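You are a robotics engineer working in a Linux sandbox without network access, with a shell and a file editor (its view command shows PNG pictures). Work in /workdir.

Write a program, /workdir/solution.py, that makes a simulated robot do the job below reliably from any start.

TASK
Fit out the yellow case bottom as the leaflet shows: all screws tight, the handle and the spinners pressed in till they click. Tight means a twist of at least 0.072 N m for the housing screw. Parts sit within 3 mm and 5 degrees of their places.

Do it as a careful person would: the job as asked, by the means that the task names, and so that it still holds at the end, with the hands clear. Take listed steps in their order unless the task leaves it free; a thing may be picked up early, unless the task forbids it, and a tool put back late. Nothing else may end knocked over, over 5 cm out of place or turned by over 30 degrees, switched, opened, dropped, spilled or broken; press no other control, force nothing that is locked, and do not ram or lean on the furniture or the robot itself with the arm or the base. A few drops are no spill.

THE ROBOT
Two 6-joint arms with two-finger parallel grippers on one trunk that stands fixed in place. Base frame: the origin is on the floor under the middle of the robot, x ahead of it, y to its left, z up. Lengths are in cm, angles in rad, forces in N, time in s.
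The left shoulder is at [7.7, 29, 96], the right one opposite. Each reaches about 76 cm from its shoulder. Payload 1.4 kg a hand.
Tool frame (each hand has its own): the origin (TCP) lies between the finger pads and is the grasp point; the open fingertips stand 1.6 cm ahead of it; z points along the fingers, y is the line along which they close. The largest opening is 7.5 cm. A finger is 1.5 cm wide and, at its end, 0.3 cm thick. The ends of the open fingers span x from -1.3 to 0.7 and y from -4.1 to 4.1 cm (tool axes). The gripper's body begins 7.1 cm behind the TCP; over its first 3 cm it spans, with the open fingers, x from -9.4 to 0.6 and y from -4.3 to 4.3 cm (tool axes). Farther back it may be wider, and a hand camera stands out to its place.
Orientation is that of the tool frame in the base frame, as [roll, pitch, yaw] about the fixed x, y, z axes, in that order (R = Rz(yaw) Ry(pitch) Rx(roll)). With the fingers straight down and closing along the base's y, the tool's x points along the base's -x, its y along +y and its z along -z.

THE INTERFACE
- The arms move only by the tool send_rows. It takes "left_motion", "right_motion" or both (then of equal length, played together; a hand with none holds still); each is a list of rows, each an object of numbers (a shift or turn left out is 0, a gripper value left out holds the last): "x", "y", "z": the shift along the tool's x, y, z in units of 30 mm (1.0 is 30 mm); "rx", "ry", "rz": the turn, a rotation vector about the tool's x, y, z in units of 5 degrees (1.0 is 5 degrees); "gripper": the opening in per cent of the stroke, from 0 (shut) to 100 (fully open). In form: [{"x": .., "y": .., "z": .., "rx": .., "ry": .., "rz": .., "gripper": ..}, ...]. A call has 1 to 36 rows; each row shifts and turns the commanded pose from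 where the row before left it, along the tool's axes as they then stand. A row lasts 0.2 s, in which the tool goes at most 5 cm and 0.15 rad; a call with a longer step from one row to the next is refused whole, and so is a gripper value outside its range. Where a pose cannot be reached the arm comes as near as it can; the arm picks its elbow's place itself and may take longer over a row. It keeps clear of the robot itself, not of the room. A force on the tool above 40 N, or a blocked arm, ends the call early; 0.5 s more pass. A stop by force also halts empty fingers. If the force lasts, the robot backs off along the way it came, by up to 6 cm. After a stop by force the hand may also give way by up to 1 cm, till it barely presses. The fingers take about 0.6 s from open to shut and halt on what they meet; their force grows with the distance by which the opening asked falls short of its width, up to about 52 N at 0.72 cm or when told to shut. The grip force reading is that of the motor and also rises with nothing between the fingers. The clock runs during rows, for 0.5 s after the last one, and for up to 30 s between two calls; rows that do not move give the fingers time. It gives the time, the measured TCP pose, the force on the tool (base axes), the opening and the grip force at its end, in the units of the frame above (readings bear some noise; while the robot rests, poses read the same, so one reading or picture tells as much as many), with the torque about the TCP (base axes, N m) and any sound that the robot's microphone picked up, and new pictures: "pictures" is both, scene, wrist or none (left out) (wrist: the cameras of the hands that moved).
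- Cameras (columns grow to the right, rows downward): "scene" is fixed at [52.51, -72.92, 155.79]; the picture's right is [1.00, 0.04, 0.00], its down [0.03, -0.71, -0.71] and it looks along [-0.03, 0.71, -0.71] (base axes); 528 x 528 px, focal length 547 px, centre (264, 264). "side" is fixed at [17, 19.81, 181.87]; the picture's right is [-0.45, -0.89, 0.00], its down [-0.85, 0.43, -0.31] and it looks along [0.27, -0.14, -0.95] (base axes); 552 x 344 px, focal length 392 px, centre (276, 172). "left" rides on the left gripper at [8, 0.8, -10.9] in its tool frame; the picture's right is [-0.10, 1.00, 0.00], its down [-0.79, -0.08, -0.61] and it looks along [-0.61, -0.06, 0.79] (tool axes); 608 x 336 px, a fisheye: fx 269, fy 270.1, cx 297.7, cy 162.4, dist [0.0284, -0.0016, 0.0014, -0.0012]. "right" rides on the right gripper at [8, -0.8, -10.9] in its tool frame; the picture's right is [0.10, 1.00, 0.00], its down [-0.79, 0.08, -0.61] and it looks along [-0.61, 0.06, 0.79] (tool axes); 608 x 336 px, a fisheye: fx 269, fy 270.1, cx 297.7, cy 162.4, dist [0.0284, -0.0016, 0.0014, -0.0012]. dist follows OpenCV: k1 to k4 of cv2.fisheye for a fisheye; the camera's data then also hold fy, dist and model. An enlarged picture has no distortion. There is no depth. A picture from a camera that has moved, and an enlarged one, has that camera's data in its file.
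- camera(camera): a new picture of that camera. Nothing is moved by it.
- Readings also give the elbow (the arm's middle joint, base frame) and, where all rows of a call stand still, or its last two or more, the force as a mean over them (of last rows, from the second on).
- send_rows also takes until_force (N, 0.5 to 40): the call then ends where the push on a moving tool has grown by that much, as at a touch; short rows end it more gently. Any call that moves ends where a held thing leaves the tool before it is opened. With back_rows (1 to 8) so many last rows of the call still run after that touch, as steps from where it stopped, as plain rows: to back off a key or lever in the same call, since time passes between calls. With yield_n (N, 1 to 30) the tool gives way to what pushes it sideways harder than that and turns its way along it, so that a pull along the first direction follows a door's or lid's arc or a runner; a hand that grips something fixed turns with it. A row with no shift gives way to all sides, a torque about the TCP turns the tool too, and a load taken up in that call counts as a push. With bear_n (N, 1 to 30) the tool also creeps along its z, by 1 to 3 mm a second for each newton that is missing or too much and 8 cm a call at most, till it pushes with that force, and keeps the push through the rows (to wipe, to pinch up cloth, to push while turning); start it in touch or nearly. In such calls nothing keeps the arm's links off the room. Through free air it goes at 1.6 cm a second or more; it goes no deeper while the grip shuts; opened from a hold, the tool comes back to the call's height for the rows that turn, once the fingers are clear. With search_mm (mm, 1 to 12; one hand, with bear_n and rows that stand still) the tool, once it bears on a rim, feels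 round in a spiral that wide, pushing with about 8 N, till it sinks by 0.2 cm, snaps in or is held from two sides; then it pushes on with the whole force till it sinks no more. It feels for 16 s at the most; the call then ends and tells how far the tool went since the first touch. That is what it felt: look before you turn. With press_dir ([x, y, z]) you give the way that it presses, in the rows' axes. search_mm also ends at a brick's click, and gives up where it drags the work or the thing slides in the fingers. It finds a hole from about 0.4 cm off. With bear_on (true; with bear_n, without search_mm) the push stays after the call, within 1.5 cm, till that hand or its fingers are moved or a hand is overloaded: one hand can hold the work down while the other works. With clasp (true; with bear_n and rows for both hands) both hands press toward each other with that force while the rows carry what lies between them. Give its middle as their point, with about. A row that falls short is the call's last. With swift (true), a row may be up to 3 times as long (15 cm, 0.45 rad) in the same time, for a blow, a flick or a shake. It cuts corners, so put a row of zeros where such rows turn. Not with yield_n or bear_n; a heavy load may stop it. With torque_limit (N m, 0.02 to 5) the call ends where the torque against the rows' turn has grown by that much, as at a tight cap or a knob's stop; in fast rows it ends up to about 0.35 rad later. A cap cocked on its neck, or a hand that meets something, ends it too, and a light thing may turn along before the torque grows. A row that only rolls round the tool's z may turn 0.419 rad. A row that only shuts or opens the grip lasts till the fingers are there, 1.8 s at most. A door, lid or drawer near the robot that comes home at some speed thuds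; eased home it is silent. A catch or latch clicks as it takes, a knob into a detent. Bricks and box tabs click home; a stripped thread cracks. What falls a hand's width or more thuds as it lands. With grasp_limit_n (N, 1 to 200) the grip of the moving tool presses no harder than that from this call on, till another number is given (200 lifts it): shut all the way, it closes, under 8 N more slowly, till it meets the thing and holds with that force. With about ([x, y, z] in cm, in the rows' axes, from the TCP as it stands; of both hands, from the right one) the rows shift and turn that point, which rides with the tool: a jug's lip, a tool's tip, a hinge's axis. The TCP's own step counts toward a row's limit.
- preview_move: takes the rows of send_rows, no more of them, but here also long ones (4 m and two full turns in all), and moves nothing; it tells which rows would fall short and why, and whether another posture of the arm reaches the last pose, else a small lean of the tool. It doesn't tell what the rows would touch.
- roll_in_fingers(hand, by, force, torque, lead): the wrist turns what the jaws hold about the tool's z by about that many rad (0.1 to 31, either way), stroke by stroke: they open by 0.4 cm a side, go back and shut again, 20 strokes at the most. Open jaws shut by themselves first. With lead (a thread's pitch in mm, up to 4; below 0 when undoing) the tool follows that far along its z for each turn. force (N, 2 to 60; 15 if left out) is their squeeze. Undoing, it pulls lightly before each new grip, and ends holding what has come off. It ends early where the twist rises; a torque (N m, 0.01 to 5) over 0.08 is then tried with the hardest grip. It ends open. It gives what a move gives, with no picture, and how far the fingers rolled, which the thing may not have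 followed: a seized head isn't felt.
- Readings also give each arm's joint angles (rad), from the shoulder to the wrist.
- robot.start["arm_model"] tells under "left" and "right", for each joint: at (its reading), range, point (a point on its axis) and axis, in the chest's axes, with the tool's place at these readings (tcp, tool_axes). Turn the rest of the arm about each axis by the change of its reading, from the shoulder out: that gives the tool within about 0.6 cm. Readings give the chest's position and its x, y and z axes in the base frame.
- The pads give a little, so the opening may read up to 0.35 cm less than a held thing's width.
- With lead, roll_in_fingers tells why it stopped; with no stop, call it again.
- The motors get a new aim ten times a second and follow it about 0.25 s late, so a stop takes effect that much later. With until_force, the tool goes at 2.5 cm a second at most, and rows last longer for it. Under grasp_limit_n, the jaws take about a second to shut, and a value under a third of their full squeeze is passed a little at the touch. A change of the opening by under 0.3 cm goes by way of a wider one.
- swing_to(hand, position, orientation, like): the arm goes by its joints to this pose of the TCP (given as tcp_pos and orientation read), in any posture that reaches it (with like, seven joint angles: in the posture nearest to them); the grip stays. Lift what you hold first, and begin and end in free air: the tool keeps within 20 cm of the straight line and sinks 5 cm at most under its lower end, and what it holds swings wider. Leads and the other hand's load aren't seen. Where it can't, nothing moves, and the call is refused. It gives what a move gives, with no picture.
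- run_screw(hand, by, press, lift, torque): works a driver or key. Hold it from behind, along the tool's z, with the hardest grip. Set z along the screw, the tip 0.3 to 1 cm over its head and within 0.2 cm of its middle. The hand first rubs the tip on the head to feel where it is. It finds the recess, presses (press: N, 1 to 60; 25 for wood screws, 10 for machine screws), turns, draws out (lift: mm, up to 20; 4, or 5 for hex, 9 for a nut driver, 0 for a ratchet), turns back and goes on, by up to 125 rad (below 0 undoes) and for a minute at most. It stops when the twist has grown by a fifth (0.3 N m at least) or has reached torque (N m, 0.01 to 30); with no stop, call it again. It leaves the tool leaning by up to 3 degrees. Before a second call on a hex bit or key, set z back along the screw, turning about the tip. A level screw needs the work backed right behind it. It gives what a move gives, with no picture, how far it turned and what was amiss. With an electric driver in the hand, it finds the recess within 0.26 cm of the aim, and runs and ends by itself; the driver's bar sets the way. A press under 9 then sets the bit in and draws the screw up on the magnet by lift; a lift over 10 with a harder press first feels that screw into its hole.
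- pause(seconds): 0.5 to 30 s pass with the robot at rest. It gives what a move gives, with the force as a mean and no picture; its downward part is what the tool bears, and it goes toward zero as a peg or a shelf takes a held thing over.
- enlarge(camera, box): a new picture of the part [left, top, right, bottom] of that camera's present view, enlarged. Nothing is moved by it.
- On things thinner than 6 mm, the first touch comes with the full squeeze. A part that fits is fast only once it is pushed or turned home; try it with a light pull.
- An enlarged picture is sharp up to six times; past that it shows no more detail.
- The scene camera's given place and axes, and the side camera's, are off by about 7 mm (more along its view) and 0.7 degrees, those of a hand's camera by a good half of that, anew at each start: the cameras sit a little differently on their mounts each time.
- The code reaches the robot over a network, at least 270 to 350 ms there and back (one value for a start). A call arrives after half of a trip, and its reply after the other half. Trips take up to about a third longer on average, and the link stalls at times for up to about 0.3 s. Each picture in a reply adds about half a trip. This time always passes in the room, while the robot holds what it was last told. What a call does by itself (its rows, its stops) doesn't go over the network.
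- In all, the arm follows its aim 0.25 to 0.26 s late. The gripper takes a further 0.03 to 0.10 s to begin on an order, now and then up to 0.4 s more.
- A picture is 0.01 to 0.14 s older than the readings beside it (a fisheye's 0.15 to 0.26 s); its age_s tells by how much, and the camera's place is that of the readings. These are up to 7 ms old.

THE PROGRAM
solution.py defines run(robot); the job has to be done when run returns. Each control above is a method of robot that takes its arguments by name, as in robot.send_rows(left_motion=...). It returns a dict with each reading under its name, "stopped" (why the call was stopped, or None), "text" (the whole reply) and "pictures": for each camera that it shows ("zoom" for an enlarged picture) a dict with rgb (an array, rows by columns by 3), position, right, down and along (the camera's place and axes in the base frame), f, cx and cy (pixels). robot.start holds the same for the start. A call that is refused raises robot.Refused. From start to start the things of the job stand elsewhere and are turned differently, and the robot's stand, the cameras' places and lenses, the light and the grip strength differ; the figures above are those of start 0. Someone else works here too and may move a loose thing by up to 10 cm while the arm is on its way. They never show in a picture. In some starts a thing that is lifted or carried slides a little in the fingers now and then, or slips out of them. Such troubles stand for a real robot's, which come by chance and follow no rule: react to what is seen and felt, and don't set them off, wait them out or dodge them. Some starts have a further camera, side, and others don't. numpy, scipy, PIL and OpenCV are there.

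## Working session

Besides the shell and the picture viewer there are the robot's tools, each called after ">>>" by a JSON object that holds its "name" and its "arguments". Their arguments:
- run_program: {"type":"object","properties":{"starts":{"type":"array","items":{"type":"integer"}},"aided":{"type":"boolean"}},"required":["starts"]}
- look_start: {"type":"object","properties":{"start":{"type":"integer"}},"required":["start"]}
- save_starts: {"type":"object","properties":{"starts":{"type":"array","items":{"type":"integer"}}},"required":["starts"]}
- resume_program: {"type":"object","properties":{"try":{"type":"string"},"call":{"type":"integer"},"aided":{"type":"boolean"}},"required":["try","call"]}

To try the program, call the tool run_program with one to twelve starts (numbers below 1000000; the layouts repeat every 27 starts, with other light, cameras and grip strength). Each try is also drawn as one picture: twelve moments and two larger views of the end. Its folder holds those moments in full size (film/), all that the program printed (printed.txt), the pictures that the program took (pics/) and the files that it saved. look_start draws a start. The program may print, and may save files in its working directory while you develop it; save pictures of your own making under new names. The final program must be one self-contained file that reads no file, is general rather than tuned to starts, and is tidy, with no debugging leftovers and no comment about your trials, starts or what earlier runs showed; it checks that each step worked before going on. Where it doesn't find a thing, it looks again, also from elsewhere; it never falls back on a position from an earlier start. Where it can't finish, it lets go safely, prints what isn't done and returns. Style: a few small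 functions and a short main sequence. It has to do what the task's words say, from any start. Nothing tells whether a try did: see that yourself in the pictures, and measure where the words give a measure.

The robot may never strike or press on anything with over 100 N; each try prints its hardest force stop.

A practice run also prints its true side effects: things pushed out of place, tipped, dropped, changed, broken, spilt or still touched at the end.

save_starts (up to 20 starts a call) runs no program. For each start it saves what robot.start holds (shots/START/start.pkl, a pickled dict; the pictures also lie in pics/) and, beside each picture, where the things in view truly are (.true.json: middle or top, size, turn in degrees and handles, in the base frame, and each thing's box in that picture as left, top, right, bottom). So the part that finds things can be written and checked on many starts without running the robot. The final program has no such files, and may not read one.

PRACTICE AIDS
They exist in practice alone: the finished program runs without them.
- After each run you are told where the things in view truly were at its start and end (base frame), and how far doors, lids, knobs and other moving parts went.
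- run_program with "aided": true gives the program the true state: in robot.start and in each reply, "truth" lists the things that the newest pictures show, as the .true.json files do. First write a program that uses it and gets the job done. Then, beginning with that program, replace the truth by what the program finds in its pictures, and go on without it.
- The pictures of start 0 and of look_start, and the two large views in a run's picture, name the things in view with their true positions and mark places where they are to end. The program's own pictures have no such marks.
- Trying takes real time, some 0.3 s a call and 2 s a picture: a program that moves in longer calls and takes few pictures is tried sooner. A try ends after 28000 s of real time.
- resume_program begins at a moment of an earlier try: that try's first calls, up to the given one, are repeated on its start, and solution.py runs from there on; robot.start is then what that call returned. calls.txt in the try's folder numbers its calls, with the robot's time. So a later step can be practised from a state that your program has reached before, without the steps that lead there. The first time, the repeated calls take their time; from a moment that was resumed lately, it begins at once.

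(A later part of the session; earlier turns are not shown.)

```bash
cd /workdir && cat src/f_plan.py src/g_act.py
```

```text
# ---------------------------------------------------------------- planning how a part gets to its place

class Hold:
    """A way to hold an upright part: where the pads meet it, how far the fingers reach below that, their heading and gap."""

    tilts = np.arange(0, 58, 3) * DEG

    def __init__(self, point, drop, heading, width, cost=0.0):
        self.point, self.drop, self.heading, self.width, self.cost = np.array(point), drop, heading * DEG, width, cost
        self.opening = min(WIDE, width + (1.5 if width > 1 else 0.8))

    def tool(self, tilt):
        """The tool's pose in the part's axes."""
        back = self.drop * np.tan(tilt)
        ahead = (min(self.drop / np.tan(tilt + 1e-6), 1.2 / np.cos(tilt) - back) - back) / 2
        return flat(*self.point, self.heading) @ hand((-ahead, 0, -self.drop), 0, tilt) @ pose((-0.6, 0, -1.6))


class AnyHold(Hold):
    """A hold from any side, for a part that has fallen over; pad is the (x, z) of the pads' point in the tool frame."""

    tilts = np.arange(-126, 127, 6) * DEG

    def __init__(self, point, pad, heading, width):
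        super().__init__(point, 0.0, heading, width, 0.5)
        self.pad = pad

    def tool(self, tilt):
        return flat(*self.point, self.heading) @ hand((0, 0, 0), 0, tilt) @ pose((-self.pad[0], 0, -self.pad[1]))


class Spot:
    """A place for a part: its pose in the axes of the thing that bears it (None: the table), and how deep it goes in there."""

    def __init__(self, base, local, depth=0.0):
        self.base, self.local, self.depth = base, local, depth

    @property
    def T(self):
        return self.local if self.base is None else self.base.T @ self.local


HOLDS = {"housing": [Hold((BORE_X, 0, 1.6), 0.75, k * 90, 4.5) for k in (-1, 1)] + [Hold((1.2, 0, 1.5), 0.7, k, 5.6, 0.3) for k in (0, 180)]
         + [Hold((BORE_X, -k * 1.7, 1.8), 0.6, k * 90, 4.5, 0.4) for k in (-1, 1)],
         "handle": [Hold((x, 0, 2.8), 1.0, 0, 2.4, -0.1 * x) for x in (0, -1.5, -3)],
         "screw": [Hold((0, 0, 0.2), 0.3, 0, 0.9)],
         "bush": [Hold((0, 0, 0.2), 0.4, 0, 2.6)],
         "spinner": [Hold(AXLE, 2.0, k, 5.0) for k in (-90, 90)] + [Hold((1.0, 0, 3.8), 1.5, k, 4.3) for k in (0, 180)]}
ANY_HOLDS = {"housing": [AnyHold((BORE_X, 0, 1.1), (-0.1, 1.0), k, 5.6) for k in (0, 180)], "handle": [],
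             "screw": [AnyHold((0, 0, 0.2), pad, 0, 0.9) for pad in ((-0.1, 1.45), (0.25, 1.42))],
             "bush": [AnyHold((0, 0, 0.2), (-0.1, 1.2), 0, 2.6)],
             "spinner": [AnyHold(AXLE, (-0.6, 0), k, 5.0 if k % 180 else 4.3) for k in (0, 90, 180, 270)]}
ROUND = ("screw", "bush")
RESTS = {"housing": [(0, 0, 0), (180, 0, 0), (0, 90, 0), (90, 0, 0), (-90, 0, 0)], "handle": [(0, 0, 0), (90, 0, 0), (180, 0, 0)],
         "screw": [(0, 0, 0), (0, 78, 0)], "bush": [(0, 0, 0), (0, 67, 0), (180, 0, 0)],
         "spinner": [(0, 51, 0), (0, -99, 0), (90, 0, 0), (-90, 0, 0)]}


def like_poses(name, T):
    """The poses in which a part looks the same as at T."""
    count, level = (18, np.arctan2(T[2, 1], T[2, 0])) if name in ROUND else (1 + (name == "handle"), 0)
    return np.array([T @ flat(yaw=level + 2 * np.pi * k / count) for k in range(count)])


def yaws_for(name, T, step):
    """Turns about the vertical, so many degrees apart, as far as they make a difference to a part that lies like T."""
    return [flat(yaw=yaw * DEG) for yaw in range(0, 1 if name in ROUND and abs(T[2, 2]) > 0.99 else 360, step)]


def rests(part):
    """The ways in which a part can lie on a level surface: its pose with its middle at the origin, and half its height."""
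    for turn in RESTS[part.name]:
        T = pose(turn=np.array(turn) * DEG)
        points = apply(T, part.shape.points)
        yield pose(-(points.min(axis=0) + points.max(axis=0)) / 2) @ T, np.ptp(points[:, 2]) / 2


def bare_places(bench, part):
    """Close in front of each arm, the place on the table with the most room round it."""
    picture = bench.robot.start["pictures"]["scene"]
    view, rings = View(picture, camera_pose(picture)), lathe([(radius, 0) for radius in (1, 2, 3, 4.5, 7)], sides=12)
    for arm in bench.arms:
        places = box(np.arange(36, 47), arm.chain.points[0][1] + np.arange(-24, 25, 2), (bench.table,))
        bare = sample(view.tones, view.project(places[:, None] + rings[:48]))[..., BLUE].mean(axis=1)
        free = (bench.clearance((places[:, None] + rings + UP)[:, :, None], [part]) > 0.9).mean(axis=1)
        yield places[np.argmax(bare + free - 0.01 * np.linalg.norm(places - arm.chain.points[0], axis=1))]


def stands(bench, part, further):
    """Free places where a part can be set down on its way, to be taken anew; further ones are in its rack and on the table."""
    name, case = part.name, bench.named("case")[0]
    base_name, depth, seats = {"screw": ("housing", FLANGE, [flat(HOLE_X, 0, 1.14)]), "spinner": ("bush", 1.5, [flat(z=0.7)]),
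                               "bush": ("case", 0, [flat(x, -6, DECK + 1.2) for x in (-3, 3)])}.get(name, ("case", 0, [flat(0, -5.5, DECK)]))
    spots = [Spot(base, seat @ turn, depth) for base in bench.named(base_name) if base.fitted or base is case
             for seat in seats for turn in yaws_for(name, seat, 360 if name == "handle" else 30)]
    if further:
        spots += [Spot(rack, slot @ turn, rack.shape.high[2] - slot[2, 3] - part.shape.low[2]) for rack in bench.named(name + " rack")
                  for slot in STOCK[rack.name][4] for turn in yaws_for(name, slot, 60)]
        spots += [Spot(None, flat(*place + height * UP) @ turn @ T) for place in bare_places(bench, part)
                  for T, height in list(rests(part))[name == "screw":] for turn in yaws_for(name, T, 45)]
    return [spot for spot in spots
            if bench.clearance(apply(raised(spot.T, 0.5), part.shape.points[::5]), [part] + bench.bearers(spot.base)) > 0.3]


def strain(bench, arm, poses, rise, opening, without):
    """How awkward it is for an arm to rise from each tool pose; infinite where that is out of reach or too near anything."""
    outward, incline = poses[:, :2, 3] - arm.chain.points[0][:2], np.abs(poses[:, 2, 1])
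    askew = 1 - np.sum(unit(outward) * np.c_[poses[:, 1, 1], -poses[:, 0, 1]], axis=1)
    wrist = np.linalg.norm(outward - 17 * poses[:, :2, 2], axis=1)
    costs, index = np.full(len(poses), np.inf), np.flatnonzero((askew < 1.4) & (wrist < 60) & (poses[:, 2, 2] < -0.25) & (incline < 0.5))
    q, short = arm.chain.inverse(np.r_[poses[index], raised(poses[index], rise)], rounds=12, elbow=STRETCHED)
    q, short = q.reshape(2, -1, 6), short.reshape(2, -1).max(axis=0)
    margin, elbow = np.minimum(q - arm.chain.limits[0], arm.chain.limits[1] - q).min(axis=(0, 2)), q[..., 2].min(axis=0)
    ok = (short < 0.02) & (margin > 0.12) & (elbow > STRETCHED + 0.05)
    if ok.any():
        index = index[ok]
        ends, body = (bench.clearance(placed(poses[index], points), without) for points in hand_points(opening))
        cost = (np.arccos(-0.999999 * poses[index, 2, 2]) / 0.9) ** 4 + 0.18 / (elbow[ok] - 0.5) + 0.03 / margin[ok]
        cost += 0.1 * askew[index] + 3 * incline[index] + 0.3 * (ends < 0.1) + 0.3 / np.maximum(body, 0.1) ** 2
        costs[index] = np.where((ends > 0.02) & (body > 0.4), cost + bench.whim(len(cost)), np.inf)
    return costs


def ways(bench, holds):
    return [(arm, hold, tilt) for hold in holds for arm in bench.arms for tilt in hold.tilts]


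def reaches(bench, name, holds, T, rise, without):
    """For each of the ways to use the holds: the least strain of having a part at T, and the like pose that gives it."""
    likes, rows = like_poses(name, T), []
    for hold in holds:
        poses = np.array([likes @ hold.tool(tilt) for tilt in hold.tilts]).reshape(-1, 4, 4)
        focus = apply(T, hold.point) - hold.drop * UP
        for arm in bench.arms:
            costs = strain(bench, arm, poses, rise, hold.opening, without) + hold.cost
            ok = np.flatnonzero(costs < np.inf)
            lines = focus + unit(placed(poses[ok], CAMERA[None]) - focus) * np.arange(0.8, 6, 0.5)[:, None]
            costs[ok] += bench.clearance(lines, without) < 0.2
            rows += list(costs.reshape(len(hold.tilts), -1))
    return np.min(rows, axis=1), likes[np.argmin(rows, axis=1)]


def plan(bench, parts, goal):
    """The first hop of the cheapest way for one of the parts to the goal: part, arm, hold, tilt, spot, and the part's turn there."""
    name, stray = parts[0].name, parts[0].stray
    holds, spots = HOLDS[name] + ANY_HOLDS[name] * stray, [goal] + stands(bench, parts[0], stray)
    ends = [reaches(bench, name, holds, spot.T, goal.depth + 1, parts if len(parts) == 1 else []) for spot in spots]
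    starts = [reaches(bench, name, holds, part.T, goal.depth + 1, [part]) for part in parts]
    leaving = np.array([costs for costs, _ in ends])
    arriving, onward = leaving + [[1 + (spot.base is None)] for spot in spots], np.r_[0, np.full(len(spots) - 1, np.inf)]
    for _ in range(4):
        onward = np.minimum(onward, (leaving + (arriving + onward[:, None]).min(axis=0)).min(axis=1))
    totals = np.array([costs + arriving + onward[:, None] + bench.whim() for costs, _ in starts])
    if totals.min() == np.inf:
        raise Trouble(f"no way to bring a {name} to its place")
    i, j, k = np.unravel_index(totals.argmin(), totals.shape)
    part, start = parts[i], starts[i][1][k]
    part.local, part.T = part.local @ inv(part.T) @ start if part.base else None, start
    arm, hold, tilt = ways(bench, holds)[k]  #L
    log('plan', name, part.T[:3, 3], '->', ends[j][1][k][:3, 3], spots[j].base.name if spots[j].base else 'table', 'goal' * int(j == 0), arm.side, type(hold).__name__, 'tilt %.0f' % (tilt / DEG),  #L
        'tool z', (start @ hold.tool(tilt))[:3, 2], (ends[j][1][k] @ hold.tool(tilt))[:3, 2], 'incline %.2f' % (start @ hold.tool(tilt))[2, 1], 'cost %.2f' % totals.min())  #L
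    return part, *ways(bench, holds)[k], spots[j], inv(spots[j].T) @ ends[j][1][k]


def way_on(bench, arm, goal):
    """Where to put a part that is still held after a setback, if anywhere: the spot, and the part's turn there."""
    part, best = arm.held, (np.inf, None)
    for spot in [goal] + stands(bench, part, True):
        likes = like_poses(part.name, spot.T)
        costs = strain(bench, arm, likes @ inv(arm.grip), spot.depth + 1, arm.hold.opening, [part])
        cost = costs.min() + (2 * bench.setbacks - 6 if spot is goal else (spot.base is None) + 2 * bench.whim())
        if cost < best[0]:
            best = (cost, (spot, inv(spot.T) @ likes[costs.argmin()]))
    return best[1]


# ---------------------------------------------------------------- picking and placing

SQUEEZE = {"housing": 40, "handle": 50, "screw": 30, "bush": 40, "spinner": 50}
PRESS = {"housing": 6, "screw": 6, "handle": 19, "bush": 3, "spinner": 19}
AIM = {"housing": 0.1, "handle": 0.08, "screw": 0.06, "bush": 0.07, "spinner": 0.07}


class Astray(Trouble):
    """A thing isn't where it was thought to be."""

    def __init__(self, thing):
        super().__init__(f"the {thing.name} isn't where it was")
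        thing.lost = True


def slack(thing, again):
    """How far a thing may be from where it is expected, once what it sits on has been measured."""
    if thing.stray:
        spread = loose(0.25, 0, 0.15) if again else loose(0.5, 0, 0.35)
        spread[3:, 3:] = thing.T[:3, :3] * (4, 4, 0.3 if thing.name in ROUND else 4) * DEG
        return spread
    if thing.base is None:
        return loose(0.2, 0.6, 0.12, 0.25) if again else loose(0.5, 1.5 if thing.name == "case" else 3, 0.3, 0.4)
    if thing.name == "screw" and thing.base.name == "housing":
        return loose(0.04, 1, 0.2, 0.3 if thing.fitted else 3)
    if thing.fitted:
        return loose(0.12, 1.5, 0.03, 0.3)
    return loose(0.3, 3, 0.03, 0.3) if thing.base.name == "case" else loose(0.12, 3, 0.1, 1 + (thing.name == "spinner"))


def sight(bench, arm, thing, point, again=False):
    """Measure afresh where a thing is, and all that it sits on, in pictures round a point."""
    view = None
    for other in bench.bearers(thing):
        if view is None or other.name == "screw":
            view = bench.look(arm, point, 4 if other.name == "screw" else 7)
        prior = other.base.T @ other.local if other.base else other.T if again or other.stray else bench.upright(other)
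        enough = 0.6 if other.base or other.stray else 0.65 if other.name == "case" else 0.75
        T, match, _ = bench.measure(view, other, prior, slack(other, again), enough)
        if match > (0.25 if other.name in ROUND else 0.35 if other.name == "spinner" else 0.45):
            bench.put(other, T)
        elif not other.fitted:
            raise Astray(other)
    return view


def sight_held(bench, arm, view=None, doubt=0.13):
    """Measure how the held part lies between the pads."""
    part, small = arm.held, arm.held.name == "screw"
    if small or view is None:
        middle = apply(arm.pose @ arm.grip, (part.shape.low + part.shape.high) / 2)
        view = bench.look(arm, middle, max(3.5, 0.8 * np.max(part.shape.high - part.shape.low)))
    view.gripper = gripper(arm.pose, arm.width + 0.15)
    turns, axes, T = np.array([6, 4, 6] if small else [1, 3, 1]) * DEG, np.kron(np.eye(2), arm.pose[:3, :3]), arm.pose @ arm.grip
    found = bench.measure(view, part, T, axes @ np.diag([doubt, 0.08, doubt, *turns * doubt / 0.13]), 0.6)
    if found[1] < (0.4 if part.name in ROUND else 0.55):
        slid = min(0.7, part.shape.high[2] / 4)
        found = max(found, bench.measure(view, part, raised(T, -slid), axes @ np.diag([slid, 0.08, slid, *turns * (1, 3, 1)]), 0.62),
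                    key=itemgetter(1))
    log('    held', part.name, 'change', gap(T, found[0]) * [1, 1, 1, 57, 57, 57], 'w', arm.width)  #L
    if found[1] > 0.3:
        part.T, arm.grip = found[0], inv(arm.pose) @ found[0]


def headroom(part, T):
    """How far the hand has to rise from T for its fingers to be well over a part."""
    return apply(part.T, part.shape.points)[:, 2].max() - apply(T, box((-0.6, 0.6), (0,), (1.6,)))[:, 2].min() + 1


def peck(arm, T, within, beyond, weights=np.eye(2)):
    """From just above, come down on T and so much beyond, if nothing is in the way."""
    line = arm.fall_line()[0]
    arm.settle(nudged(T, np.r_[-0.9 * line, 0, 0, 0]), within, weights @ np.c_[np.eye(2), line[:2]])
    arm.lower(T[2, 3] - beyond)


def pick(bench, arm, part, hold, tilt):
    """Take hold of a part and lift it a little."""
    def grasp():
        return part.T @ hold.tool(tilt)
    rise, stray = headroom(part, grasp()), part.stray
    bench.travel(arm, raised(grasp(), rise + 1.5), hold.opening + 1)
    sight(bench, arm, part, apply(part.T, hold.point))
    arm.glide(raised(grasp(), max(1.3, rise - 1 + 0.6 * stray)))
    sight(bench, arm, part, apply(part.T, hold.point), again=True)
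    if hold.width < 3:
        arm.set_fingers(hold.opening)
    across = unit(grasp()[:2, 1])
    peck(arm, grasp(), AIM[part.name], 0.25 * (stray and part.name in ROUND), np.array([0.4 * across[::-1] * (1, -1), across]))
    log('   at part', gap(grasp(), arm.pose) * [1, 1, 1, 57, 57, 57])  #L
    if arm.pose[2, 3] < grasp()[2, 3] + max(0.3 + 0.2 * stray, 0.8 * hold.drop):
        arm.set_fingers(0, 7)
        arm.set_fingers(0, SQUEEZE[part.name])
    log('   closed', arm.width, gap(grasp(), arm.pose) * [1, 1, 1, 57, 57, 57], arm.reply[arm.side + '_grip_force'])  #L
    if abs(arm.width - hold.width + 0.1) > min(0.35, hold.width / 4):
        snap(bench, arm, part.T[:3, 3], 5, f'miss{bench.robot.n}')  #L
        arm.set_fingers(hold.opening)
        arm.lift(rise)
        raise Trouble(f"the {part.name} isn't between the fingers")
    middle = apply(inv(arm.pose) @ part.T, hold.point)
    arm.held, arm.hold, arm.grip = part, hold, pose((0, -middle[1], 0)) @ inv(arm.pose) @ part.T
    part.base, part.spot, part.taken, part.stray = None, None, True, False
    arm.lift(2.5)
    sight_held(bench, arm, doubt=0.25 if stray else 0.13)


def enter(bench, arm, spot, turn):
    """Start the held part into a spot; gives the tool pose that seats it."""
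    def seat():
        return spot.T @ turn @ inv(arm.grip)

    def entered():
        log('   entered?', gap(seat(), arm.pose) * [1, 1, 1, 57, 57, 57], 'depth', spot.depth)  #L
        return not spot.depth or arm.pose[2, 3] < seat()[2, 3] + spot.depth - 0.22
    bench.travel(arm, raised(seat(), spot.depth + 3))
    arm.clicks = 0
    sight_held(bench, arm, sight(bench, arm, spot.base, spot.T[:3, 3]) if spot.base else None)
    for _ in range(6):
        if spot.depth:
            arm.glide(raised(seat(), spot.depth + 1.1))
            sight_held(bench, arm, sight(bench, arm, spot.base, spot.T[:3, 3], again=True))
        peck(arm, raised(seat(), spot.depth + 0.5 * (not spot.base)), AIM[arm.held.name] if spot.depth else 0.3, 0.4 if spot.base else 1.2)
        if not entered():
            arm.bear(arm.pose, [(0, 0, -2.5)] * 6, spot.T[:3, 3], 0.7)
        if entered():
            return seat()
        arm.lift(0.8)
    raise Trouble(f"the {arm.held.name} doesn't go in")


def press(arm, seat, at, most):
    """Push toward the seat, harder whenever that brings nothing, up to so many newtons or till it clicks."""
    force = 3
    for _ in range(14):
        before = arm.pose[2, 3]
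        try:
            arm.bear(raised(seat, before - seat[2, 3] - 0.2), [(0, 0, -force)] * 5, at, 0.7)
        except Trouble:
            break
        log('   press %.0f N: over seat %.2f' % (force, arm.pose[2, 3] - seat[2, 3]), 'clicks', arm.clicks)  #L
        if before - arm.pose[2, 3] < 0.15:
            if force >= most or arm.clicks:
                break
            force = min(most, force + 4)
    arm.bear(arm.pose, [(0, 0, -1)] * 5, at, 0.8)


def place(bench, arm, spot, turn, final):
    """Put the held part on or into a spot, press it home if that is its final place, and take the hand away."""
    part, seat = arm.held, enter(bench, arm, spot, turn)
    if final:
        press(arm, seat, spot.T[:3, 3], PRESS[part.name])
        if not arm.clicks:
            sight_held(bench, arm, sight(bench, arm, spot.base, spot.T[:3, 3], again=True))
        log('  SEATED', part.name, 'over seat %.2f seen %.2f' % (arm.pose[2, 3] - seat[2, 3], part.T[2, 3] - spot.T[2, 3]), 'clicks', arm.clicks)  #L
        if not arm.clicks and part.T[2, 3] > spot.T[2, 3] + 0.2:
            raise Trouble(f"the {part.name} doesn't go home")
    elif spot.depth:
        arm.lower(seat[2, 3] + 0.4)
        log('  STAGED', part.name, 'over seat %.2f' % (arm.pose[2, 3] - seat[2, 3]), 'clicks', arm.clicks)  #L
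    T = spot.T @ turn
    part.T = T if spot.depth else nudged(T, gap(T, part.T) * (1, 1, 0, 0, 0, 1))
    part.base, part.local, part.stray = spot.base, inv(spot.base.T) @ part.T if spot.base else None, not spot.base
    arm.held, part.spot, part.fitted = None, spot, part.name == "spinner" and arm.clicks > 0
    arm.set_fingers(arm.hold.opening)
    arm.lift(headroom(part, arm.pose))
    snap(bench, arm, spot.T[:3, 3], 7, f'put{bench.robot.n}_{part.name}'); truth_of(bench, part)  #L


def let_go(bench, arm):
    """Open a hand that can't go on with its part, low over whatever is under it if the part is still there."""
    part, poses = arm.held, np.array([raised(arm.pose, -depth) for depth in np.arange(0, 40, 0.5)])
    poses = poses[:np.argmax(bench.room(arm, poses) < 0.6) + 1]
    arm.held, part.lost = None, True
    if arm.width > SHUT:
        arm.play(arm.aims(poses))
    part.T = raised(part.T, bench.table + 1 - part.T[2, 3])
    arm.set_fingers(arm.hold.opening)
    arm.lift(4)
```

```bash
cd /workdir && cat src/h_screw.py src/i_find.py src/j_job.py
```

```text
# ---------------------------------------------------------------- turning a screw home

PINCH, PINCH_OPENING = Hold((0, 0, 0.3), 0.2, 0, 0.9), 1.4
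TURN = 2 * np.pi
HARD_TURNS = 2.5  # with the hard pinch, from a head that is nearly down till well after the pads slip on it


def longest_stroke(bench, screw):
    """The arm, the tool pose at heading 0 and the headings that give the longest stroke round a screw."""
    headings, hole, strokes = np.arange(150, -151, -5) * DEG, apply(screw.base.T, (HOLE_X, 0, FLANGE)), []
    poses = np.array([flat(*hole, heading) @ PINCH.tool(tilt) for tilt in PINCH.tilts for heading in headings])
    narrow = bench.clearance(placed(raised(poses, 0.3), hand_points(PINCH_OPENING)[0]), [screw]) < 0.2
    for arm in bench.arms:
        costs = np.where(narrow, np.inf, strain(bench, arm, poses, 0.5, PINCH_OPENING, [screw])).reshape(len(PINCH.tilts), -1)
        for tilt, row in zip(PINCH.tilts, costs):
            for first, end in np.flatnonzero(np.diff(np.r_[0, row < np.inf, 0])).reshape(-1, 2):
                if end - first > 2:
                    strokes.append((np.log(min(end - first, 25)) - row[first:end].mean(), arm, PINCH.tool(tilt), headings[first:end][:25]))
    if not strokes:
        raise Trouble("a screw is out of reach")
    return max(strokes, key=itemgetter(0))[1:]


def turn_screw(arm, axis, angle, force, hard):
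    """Pinch the head and turn it clockwise, pushing with a force; tells whether the pads stayed on it."""
    start, steps = arm.pose, 1 + int(angle / (0.08 if hard else 0.12))
    axis = axis - start[:3, 1] * ((axis - start[:3, 3]) @ start[:3, 1])
    poses = np.array([flat(*axis, -a) @ flat(*-axis) @ start for a in np.linspace(0, angle, steps + 1)])
    try:
        arm.play([arm.aim, *arm.leading(poses, force, axis)], 0, grasp_limit_n=38 if hard else 20)
    except Trouble:
        return False
    log('    turn t%.0f' % CLOCK[0], gap(poses[-1], arm.pose) * DD, 'F', arm.force, 'w', arm.width, 'q2 %.2f' % arm.q[2], arm.reply[arm.side + '_grip_force'])  #L
    return 0.6 < arm.width < 1.1


def tighten(bench, screw):
    """Run a screw down by strokes of the fingers, and go on with a hard pinch till they slip on it and it sinks no more."""
    housing, (arm, tool, headings) = screw.base, longest_stroke(bench, screw)
    home, bias, on_head, misses = housing.T, np.zeros(3), False, 0
    rise, seen, turned, hard = screw.local[2, 3] - FLANGE, [], 0.0, 0.0
    log('tighten', arm.side, 'tilt', np.arccos(-tool[2, 2]) / DEG, headings[[0, -1]] / DEG)  #L

    def hole():
        return apply(housing.T, (HOLE_X, 0, FLANGE))

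    def at(heading, height):
        return flat(*hole() + (height + max(0, rise - 0.4)) * UP, heading) @ tool

    def look():
        arm.anchor(arm.aim)
        sight(bench, arm, screw, hole(), on_head)
        screw.local = flat(HOLE_X, 0, (inv(housing.T) @ screw.T)[2, 3])
        screw.fitted |= turned > TURN and screw.local[2, 3] < FLANGE + 0.3
        log('  screw gap %.2f' % (screw.local[2, 3] - FLANGE), 'turned %.2f hard %.2f' % (turned / TURN, hard / TURN), 'hole in tool', apply(inv(arm.pose), hole()), 'creep', (gap(home, housing.T) * DD)[[0, 1, 2, 5]])  #L
        return screw.local[2, 3] - FLANGE
    while turned < 16 * TURN and misses < 5:
        if not on_head:
            bench.travel(arm, at(headings[0], 2.5), PINCH_OPENING)
        if not on_head or turned - seen[-1][0] > (2 if hard else 3):
            rise = look()
            seen.append((turned, rise))
        stuck = turned > 1.3 * TURN and np.interp(seen[-1][0] - 1.3 * TURN, *zip(*seen)) - rise < 0.03
        if stuck and hard > HARD_TURNS * TURN or hard and rise < 0.07 and gap(home, housing.T)[5] < -8 * DEG:
            return arm.lift(2.5)
        if not on_head:
            peck(arm, at(headings[0], 0), 0.1, 0.2)
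        firm = hard > 0 or rise < 0.07 or stuck
        angle = min(headings[0] - headings[-1], 1.05 if firm else np.inf)
        homing = np.clip(1.5 * gap(housing.T, home)[:3], -1.5, 1.5) * (1, 1, 0)
        on_head = turn_screw(arm, hole(), angle, homing - (8 if firm else 5) * UP, firm)
        misses = 0 if on_head else misses + 1
        if on_head:
            turned, hard = turned + angle, (hard + angle) * (firm and rise < 0.2)
            poses = [at(heading, 0.3) for heading in np.linspace(headings[0] - angle, headings[0], 2 + int(angle / 0.12))]
            poses = flat(*bias) @ np.array(poses + [at(headings[0], 0), at(headings[0], -0.2)])
            arm.play([arm.aim, *arm.leading(np.array([arm.pose, *poses]))], PINCH_OPENING)
            miss = gap(arm.pose, at(headings[0], 0))[:3]
            bias, on_head = np.clip(bias + 0.4 * miss * (1, 1, 0), -0.4, 0.4), np.linalg.norm(miss) < 0.45
            log('    back t%.0f' % CLOCK[0], 'miss', miss, 'bias', bias, 'F', arm.force, 'q2 %.2f' % arm.q[2])  #L
        if not on_head:
            arm.set_fingers(PINCH_OPENING)
            arm.lift(1.5)
    raise Trouble("a screw doesn't get tight") if screw.fitted else Astray(screw)


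# ---------------------------------------------------------------- finding a thing that has been moved or has fallen

def look_for(bench, arm, part, middle, radius):
    """A view round a point, with a map of where it shows other tones than the things without the part would give."""
    view = bench.look(arm, middle, radius)
    for thing in bench.things:
        view.others = view.gripper
        if thing.base is None and not thing.lost and view.share_shown(thing.shape, thing.T) > 0.15:
            T, match, _ = bench.measure(view, thing, thing.T, loose(0.5, 1.5, 0.3, 0.4), 0.6)
            if match > 0.45:
                bench.put(thing, T)
    view.others = view.gripper + [(thing.shape, thing.T) for thing in bench.things if thing is not part]
    pixels = np.dstack(np.meshgrid(*(np.arange(1.0, size, 3) for size in view.size)))
    _, tones, _, which = view.cast(view.others, pixels.reshape(-1, 2))
    due = ((LOOKS[tones] > 0.25) | np.isin(which, range(len(view.gripper)))[:, None]).reshape(len(pixels), -1, 4).astype(np.float32)
    due = cv2.resize(cv2.dilate(due, np.ones((3, 3))), view.size.tolist())
    view.odd = np.where(due.min(axis=2) > 0.99, 0.0, 1 - np.sum(view.tones * due, axis=2)).astype(np.float32)
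    return view


def odd_patches(view, middle, size, count):
    """Pixels at the middles of the clearest odd patches of about that size (cm)."""
    width = 0.35 * size * view.focal[0] / np.linalg.norm(middle - view.eye)
    (yy, xy), (_, xx) = (np.gradient(slope) for slope in np.gradient(cv2.GaussianBlur(view.odd.astype(float), (0, 0), width)))
    pixels, found = np.dstack(np.indices(view.odd.shape)[::-1]), []
    score = (-(xx + yy) / 2 - np.hypot((xx - yy) / 2, xy)) * width ** 2
    score /= 1 + np.sum((pixels - view.project(middle)) ** 2, axis=2) / (0.6 * len(pixels)) ** 2
    while len(found) < count and score.max() > 0.02:
        found.append(pixels.reshape(-1, 2)[score.argmax()].astype(float))
        score[np.linalg.norm(pixels - found[-1], axis=2) < 2.3 * width] = 0
    return found


def overlap(view, shape, T, reach=0):
    """How well the silhouette of a shape fills an odd patch, and the pose, shifted across the view, where it does so best."""
    solids = [view.project(apply(T, points)) for points, _ in shape.solids]
    low, high = np.vstack(solids).min(axis=0), np.vstack(solids).max(axis=0)
    middle, scale, inside = (low + high) / 2, 32 / np.max(high - low), np.zeros((48, 48), np.float32)
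    for pixels in solids:
        cv2.fillConvexPoly(inside, cv2.convexHull((((pixels - middle) * scale + 24) * 16).astype(np.int32)), 1, shift=4)
    ring = cv2.dilate(inside, np.ones((13, 13))) - inside
    patch = cv2.warpAffine(view.odd, np.c_[scale * np.eye(2), 24 + reach - scale * middle], (48 + 2 * reach,) * 2)
    scores = cv2.matchTemplate(patch, inside, cv2.TM_CCORR) / (inside.sum() + cv2.matchTemplate(patch, ring, cv2.TM_CCORR))
    best = np.array(np.unravel_index(scores.argmax(), scores.shape))[::-1] - reach
    rays = view.rays(np.array([middle, middle + best / scale]))
    ends = rays / rays[:, 2:] * (T[2, 3] - view.eye[2])
    return scores.max(), flat(*ends[1] - ends[0]) @ T


def guesses(bench, view, part, middle, size):
    """Poses in which a part could lie at the odd patches of a view."""
    found = []
    for pixel in odd_patches(view, middle, size, 4):
        line = view.eye + view.rays(pixel[None]) * np.arange(10, 70, 0.05)[:, None]
        room = bench.clearance(line[:, None], [part])
        for T, height in rests(part):
            if room.min() < height < room[0]:
                tried = [overlap(view, part.shape, flat(*line[np.argmax(room < height)]) @ turn @ T, 14) for turn in yaws_for(part.name, T, 15)]
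                found += [guess for k, guess in enumerate(tried) if guess[0] >= max(tried[k - 1][0], tried[(k + 1) % len(tried)][0])]
    return [T for _, T in sorted(found, key=itemgetter(0), reverse=True)[:16]]


def search(bench, arm, part, middle, turn, seats):
    """The likeliest pose of a fallen part round a point, judged in a wide view and in a closer one, and its score."""
    def judge(view, T, spread):
        T, match, _ = best_fit([view], part.shape, T, spread, 0.5, 1)
        return match + max(overlap(view, part.shape, T)[0], match - 0.1), T
    size, view, likely = np.cbrt(np.prod(part.shape.high - part.shape.low)), look_for(bench, arm, part, middle, 11), []
    poses = guesses(bench, view, part, middle, size) + [seat.T for seat in seats if np.linalg.norm((seat.T[:3, 3] - middle)[:2]) < 8]
    spread = loose(0.1 + 0.1 * size, 10, 0.1 + 0.07 * size, 3 + 2 * size)
    judged = [judge(view, T, spread) for T in poses]
    if judged and part.name == "spinner":
        axle = max(judged, key=itemgetter(0))[1] @ pose(AXLE)
        judged += [judge(view, axle @ pose(turn=(0, swing * DEG, 0)) @ pose(-AXLE), spread) for swing in (-75, -50, -25, 25, 50, 75)]
    for score, T in sorted(judged, key=itemgetter(0), reverse=True):
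        if score > 0.7 and all(np.linalg.norm((T - other)[:3, 3]) > 0.4 or T[:3, 2] @ other[:3, 2] < 0.95 for _, other in likely):
            likely.append((score, T))
    if not likely:
        return 0.0, part.T
    middle = apply(likely[0][1], (part.shape.low + part.shape.high) / 2)
    bench.travel(arm, bench.viewpoint(arm, middle, 18 + size, turn))
    view = look_for(bench, arm, part, middle, 8)
    judged = [(score, judge(view, T, loose(0.3, 5, 0.3, 4))) for score, T in likely[:5]]
    for score, (more, T) in judged: log('   candidate %.2f %.2f' % (score, more), T[:3, 3], 'lean %.0f' % (np.arccos(T[2, 2]) / DEG))  #L
    return max(((score + more, T) for score, (more, T) in judged), key=itemgetter(0))


def note_found(bench, part, T, seats):
    """Note a part at T: in one of the seats, or else astray on whatever bears it."""
    part.T, part.base, part.spot, part.taken, part.stray, part.lost = T, None, None, True, True, False
    for seat in seats:
        off = inv(seat.T) @ T
        if np.linalg.norm(off[:2, 3]) < 0.3 and -0.8 < off[2, 3] < 0.4 and off[2, 2] > np.cos(7 * DEG):
            part.base, part.spot, part.stray, part.local = seat.base, seat, False, seat.local @ flat(z=min(0, off[2, 3]), yaw=yaw_of(off))
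            return
    points = apply(T, part.shape.points)
    room = bench.clearance(points, [part])
    if abs(room) < 0.35 or np.isclose(room, points[:, 2].min() - bench.table):
        part.T = raised(T, -room)


def find_again(bench, thing, goal):
    """Look round, from place to place, for a thing that has been moved or has fallen."""
    last, best, is_part = thing.T[:3, 3], (1.7, None), thing.name in HOLDS
    arm = min(bench.arms, key=lambda arm: np.linalg.norm(last - arm.chain.points[0]) - 100 * bool(arm.held))
    seats = [goal] * (thing.name in ROUND) + [spot for spot in stands(bench, thing, True) if spot.depth] if is_part else []
    log('FIND', thing.name, last); truth_of(bench, thing, True)  #L
    for x, y, turn in ((0, 0, 0), (0, 0, -0.7), (0, 0, 0.7), (-7, 7, 0), (7, 7, 0), (-7, -7, 0), (7, -7, 0), (-14, 0, 0), (0, 16, 0), (0, -16, 0)):
        middle = np.r_[last[:2] + (x, y), bench.table + 2]
        bench.travel(arm, bench.viewpoint(arm, middle, 27 if is_part else 34, turn), None if arm.held else WIDE)
        snap(bench, arm, middle, 11, f'lost{bench.robot.n}')  #L
        if thing.name in STOCK or not is_part:
            without, hints = [thing] + bench.riders(thing), [bench.upright(thing)]
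            for T in pick_out(bench, bench.look(arm), bench.whole(thing), middle, 1, 0.72 if is_part else 0.58, without, hints):
                about = not is_part and T[:3, 0] @ thing.T[:3, 0] < 0
                bench.put(thing, flat(*T[:2, 3], bench.table, yaw_of(T) + np.pi * about))
                thing.base, thing.spot, thing.stray, thing.lost = None, None, False, False
                log('FOUND upright', thing.T[:3, 3], yaw_of(thing.T) / DEG)  #L
                return
        if is_part:
            best = max(best, search(bench, arm, thing, middle, -turn or 0.6, seats), key=itemgetter(0))
            if best[0] > 2.3:
                break
    if best[1] is None:
        raise Trouble(f"the {thing.name} is not to be found")
    note_found(bench, thing, best[1], seats)
    log('FOUND %.2f' % best[0], thing.T[:3, 3], 'lean %.0f' % (np.arccos(thing.T[2, 2]) / DEG), 'in', thing.base and thing.base.name); checkpoint(bench, f'found{bench.robot.n}')  #L


# ---------------------------------------------------------------- the job

PUSH, HOOK = Hold((0, 0, 0.4), 0, 0, 0.8), Hold((0, 0, 0), 0, 0, 0)


def push_home(bench, bush):
    """Push a bush the last bit into its housing with the fingertips, and see that it sits."""
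    bush.local = flat(BORE_X, 0, BLOCK)
    costs, likes = reaches(bench, "bush", [PUSH], bush.base.T @ bush.local, 2, [bush])
    best = np.argmin(costs + [arm.parked for arm, _, _ in ways(bench, [PUSH])])
    (arm, _, tilt), bush.T, bush.local = ways(bench, [PUSH])[best], likes[best], inv(bush.base.T) @ likes[best]
    bench.travel(arm, raised(bush.T @ PUSH.tool(tilt), 2), PUSH.opening)
    sight(bench, arm, bush, bush.T[:3, 3])
    T = bush.base.T @ bush.local @ PUSH.tool(tilt)
    peck(arm, T, 0.2, 0.4)
    press(arm, T, bush.T[:3, 3], 7)
    arm.lift(2)
    sight(bench, arm, bush, bush.T[:3, 3], again=True)
    log('  PUSHED bush, seen over seat %.2f' % ((inv(bush.base.T) @ bush.T)[2, 3] - BLOCK))  #L
    if (inv(bush.base.T) @ bush.T)[2, 3] > BLOCK + 0.2:
        raise Trouble("a bush doesn't go home")


def draw_nearer(bench, arm, housing):
    """Hook the shut fingertips into the bore of a housing that lies far out, and drag it toward the arm."""
    def hook():
        poses = np.array([flat(*apply(housing.T, (BORE_X, 0, BLOCK)), heading) @ HOOK.tool(tilt) for tilt in HOOK.tilts])
        short = arm.chain.inverse(poses, elbow=STRETCHED + 0.1)[1]
        room = bench.clearance(placed(raised(poses, -0.6), hand_points(0.1)[1]), [housing])
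        return poses[np.argmin(short + 3 * np.maximum(0, 0.4 - room) + 0.01 * np.arange(len(poses)))]
    outward = (housing.T[:3, 3] - arm.chain.points[0]) * (1, 1, 0)
    heading, way = np.arctan2(outward[1], outward[0]), 61 * unit(outward) - outward
    bench.travel(arm, raised(hook(), 3), 0.1)
    sight(bench, arm, housing, housing.T[:3, 3])
    arm.glide(raised(hook(), 1.5))
    sight(bench, arm, housing, housing.T[:3, 3], again=True)
    peck(arm, hook(), 0.2, 0.9)
    log('draw nearer', housing.T[:3, 3], np.arccos(-hook()[2, 2]) / DEG, gap(hook(), arm.pose) * DD, 'q2', arm.q[2])  #L
    snap(bench, arm, housing.T[:3, 3], 7, f'hook{bench.robot.n}')  #L
    housing.lost = True
    arm.play(arm.leading(np.array([flat(*way * share) @ arm.pose for share in np.linspace(0, 1, 17)]), -2 * UP))
    arm.lift(3)
    bench.put(housing, flat(*way) @ housing.T)


def hop(bench, name, goal):
    """Take a part one grasp nearer to the goal."""
    parts = [part for part in bench.named(name) if not part.fitted]
    parts = [part for part in parts if part.taken][:1] or parts
    distance, part, arm = min(((np.linalg.norm(part.T[:2, 3] - arm.chain.points[0][:2]), part, arm) for part in parts for arm in bench.arms),
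                              key=itemgetter(0))
    if name == "housing" and distance > 65 - 2 * (bench.setbacks > 1):
        return draw_nearer(bench, arm, part)
    part, arm, hold, tilt, spot, turn = plan(bench, parts, goal)
    checkpoint(bench, f'{name}{bench.robot.n}')  #L
    pick(bench, arm, part, hold, tilt)
    place(bench, arm, spot, turn, spot is goal)


def set_right(bench, goal):
    """After a setback: find what is lost, and put down what is still held."""
    for arm in bench.arms:
        if arm.held:
            arm.read(bench.robot.pause(seconds=1))
            if arm.fumbled:
                let_go(bench, arm)
            else:
                arm.anchor(arm.chain.within(arm.q))
                arm.lift(2)
    for thing in bench.things:
        if thing.lost:
            find_again(bench, thing, goal)
    for arm in bench.arms:
        if arm.held:
            sight_held(bench, arm, doubt=0.25)
            way = way_on(bench, arm, goal)
            log('way on', way and (way[0].T[:3, 3], way[0] is goal))  #L
            if way is None:
                let_go(bench, arm)
                raise Trouble("there is no place for what the hand holds")
            place(bench, arm, *way, way[0] is goal)


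def install(bench, name, goal, finish=None):
    """Bring a part to its goal and make it fast there, setting right whatever goes wrong on the way."""
    bench.setbacks = 0
    for _ in range(24):
        try:
            set_right(bench, goal)
            for part in bench.named(name):
                if part.spot is goal or name == "spinner" and part.fitted and part.base is goal.base:
                    if finish:
                        checkpoint(bench, f'finish{bench.robot.n}')  #L
                        finish(bench, part)
                    part.fitted = True
                    return part
            hop(bench, name, goal)
        except (Trouble, bench.robot.Refused) as trouble:
            print(f"Setback with a {name}: {trouble}")
            log('TROUBLE', trouble); checkpoint(bench, f'trouble{bench.robot.n}')  #L
            bench.setbacks += 1
            if bench.setbacks > 12:
                break
    raise Trouble(f"a {name} could not be fitted")


def get_bearings(bench):
    """Find the case, learn how far the arms' readings are off, and find the parts."""
    for attempt in range(3):
        try:
            bench.things = []
            calibrate(bench, find_case(bench))
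            survey(bench)
            return bench.things[0]
        except Trouble as trouble:
            log('TROUBLE', trouble)  #L
            if attempt == 2:
                raise
            print(f"Looking again: {trouble}")
            stand_clear(bench)


def stand_clear(bench):
    """Leave both hands empty and away from the work."""
    for arm in bench.arms * 2:
        try:
            if arm.held:
                let_go(bench, arm)
            bench.park(arm)
        except Trouble as trouble:
            print(f"While taking the {arm.side} hand away: {trouble}")


def fit_out(bench):
    """The leaflet's steps, in its order."""
    case = get_bearings(bench)
    housings = [install(bench, "housing", Spot(case, POCKETS[k], 0.4)) for k in (2, 3, 0, 1)]
    for housing in housings:
        install(bench, "screw", Spot(housing, flat(HOLE_X, 0, 1.14), FLANGE), tighten)
    install(bench, "handle", Spot(case, flat(z=DECK), 0.9))
    bushes = [install(bench, "bush", Spot(housing, flat(BORE_X, 0, BLOCK + 0.3), 0.9), push_home) for housing in housings]
    for bush in bushes:
        install(bench, "spinner", Spot(bush, flat(z=0.4), 1.8))


def run(robot):
    bench = Bench(robot)
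    try:
        fit_out(bench)
        print("Done: housings, screws, handle, bushes and spinners are fitted.")
    except (Trouble, robot.Refused) as trouble:
        missing = {name: (1 if name == "handle" else 4) - sum(part.fitted for part in bench.named(name)) for name in HOLDS}
        print(f"Not done: {trouble}. Still to fit: {missing}")
    stand_clear(bench)
```

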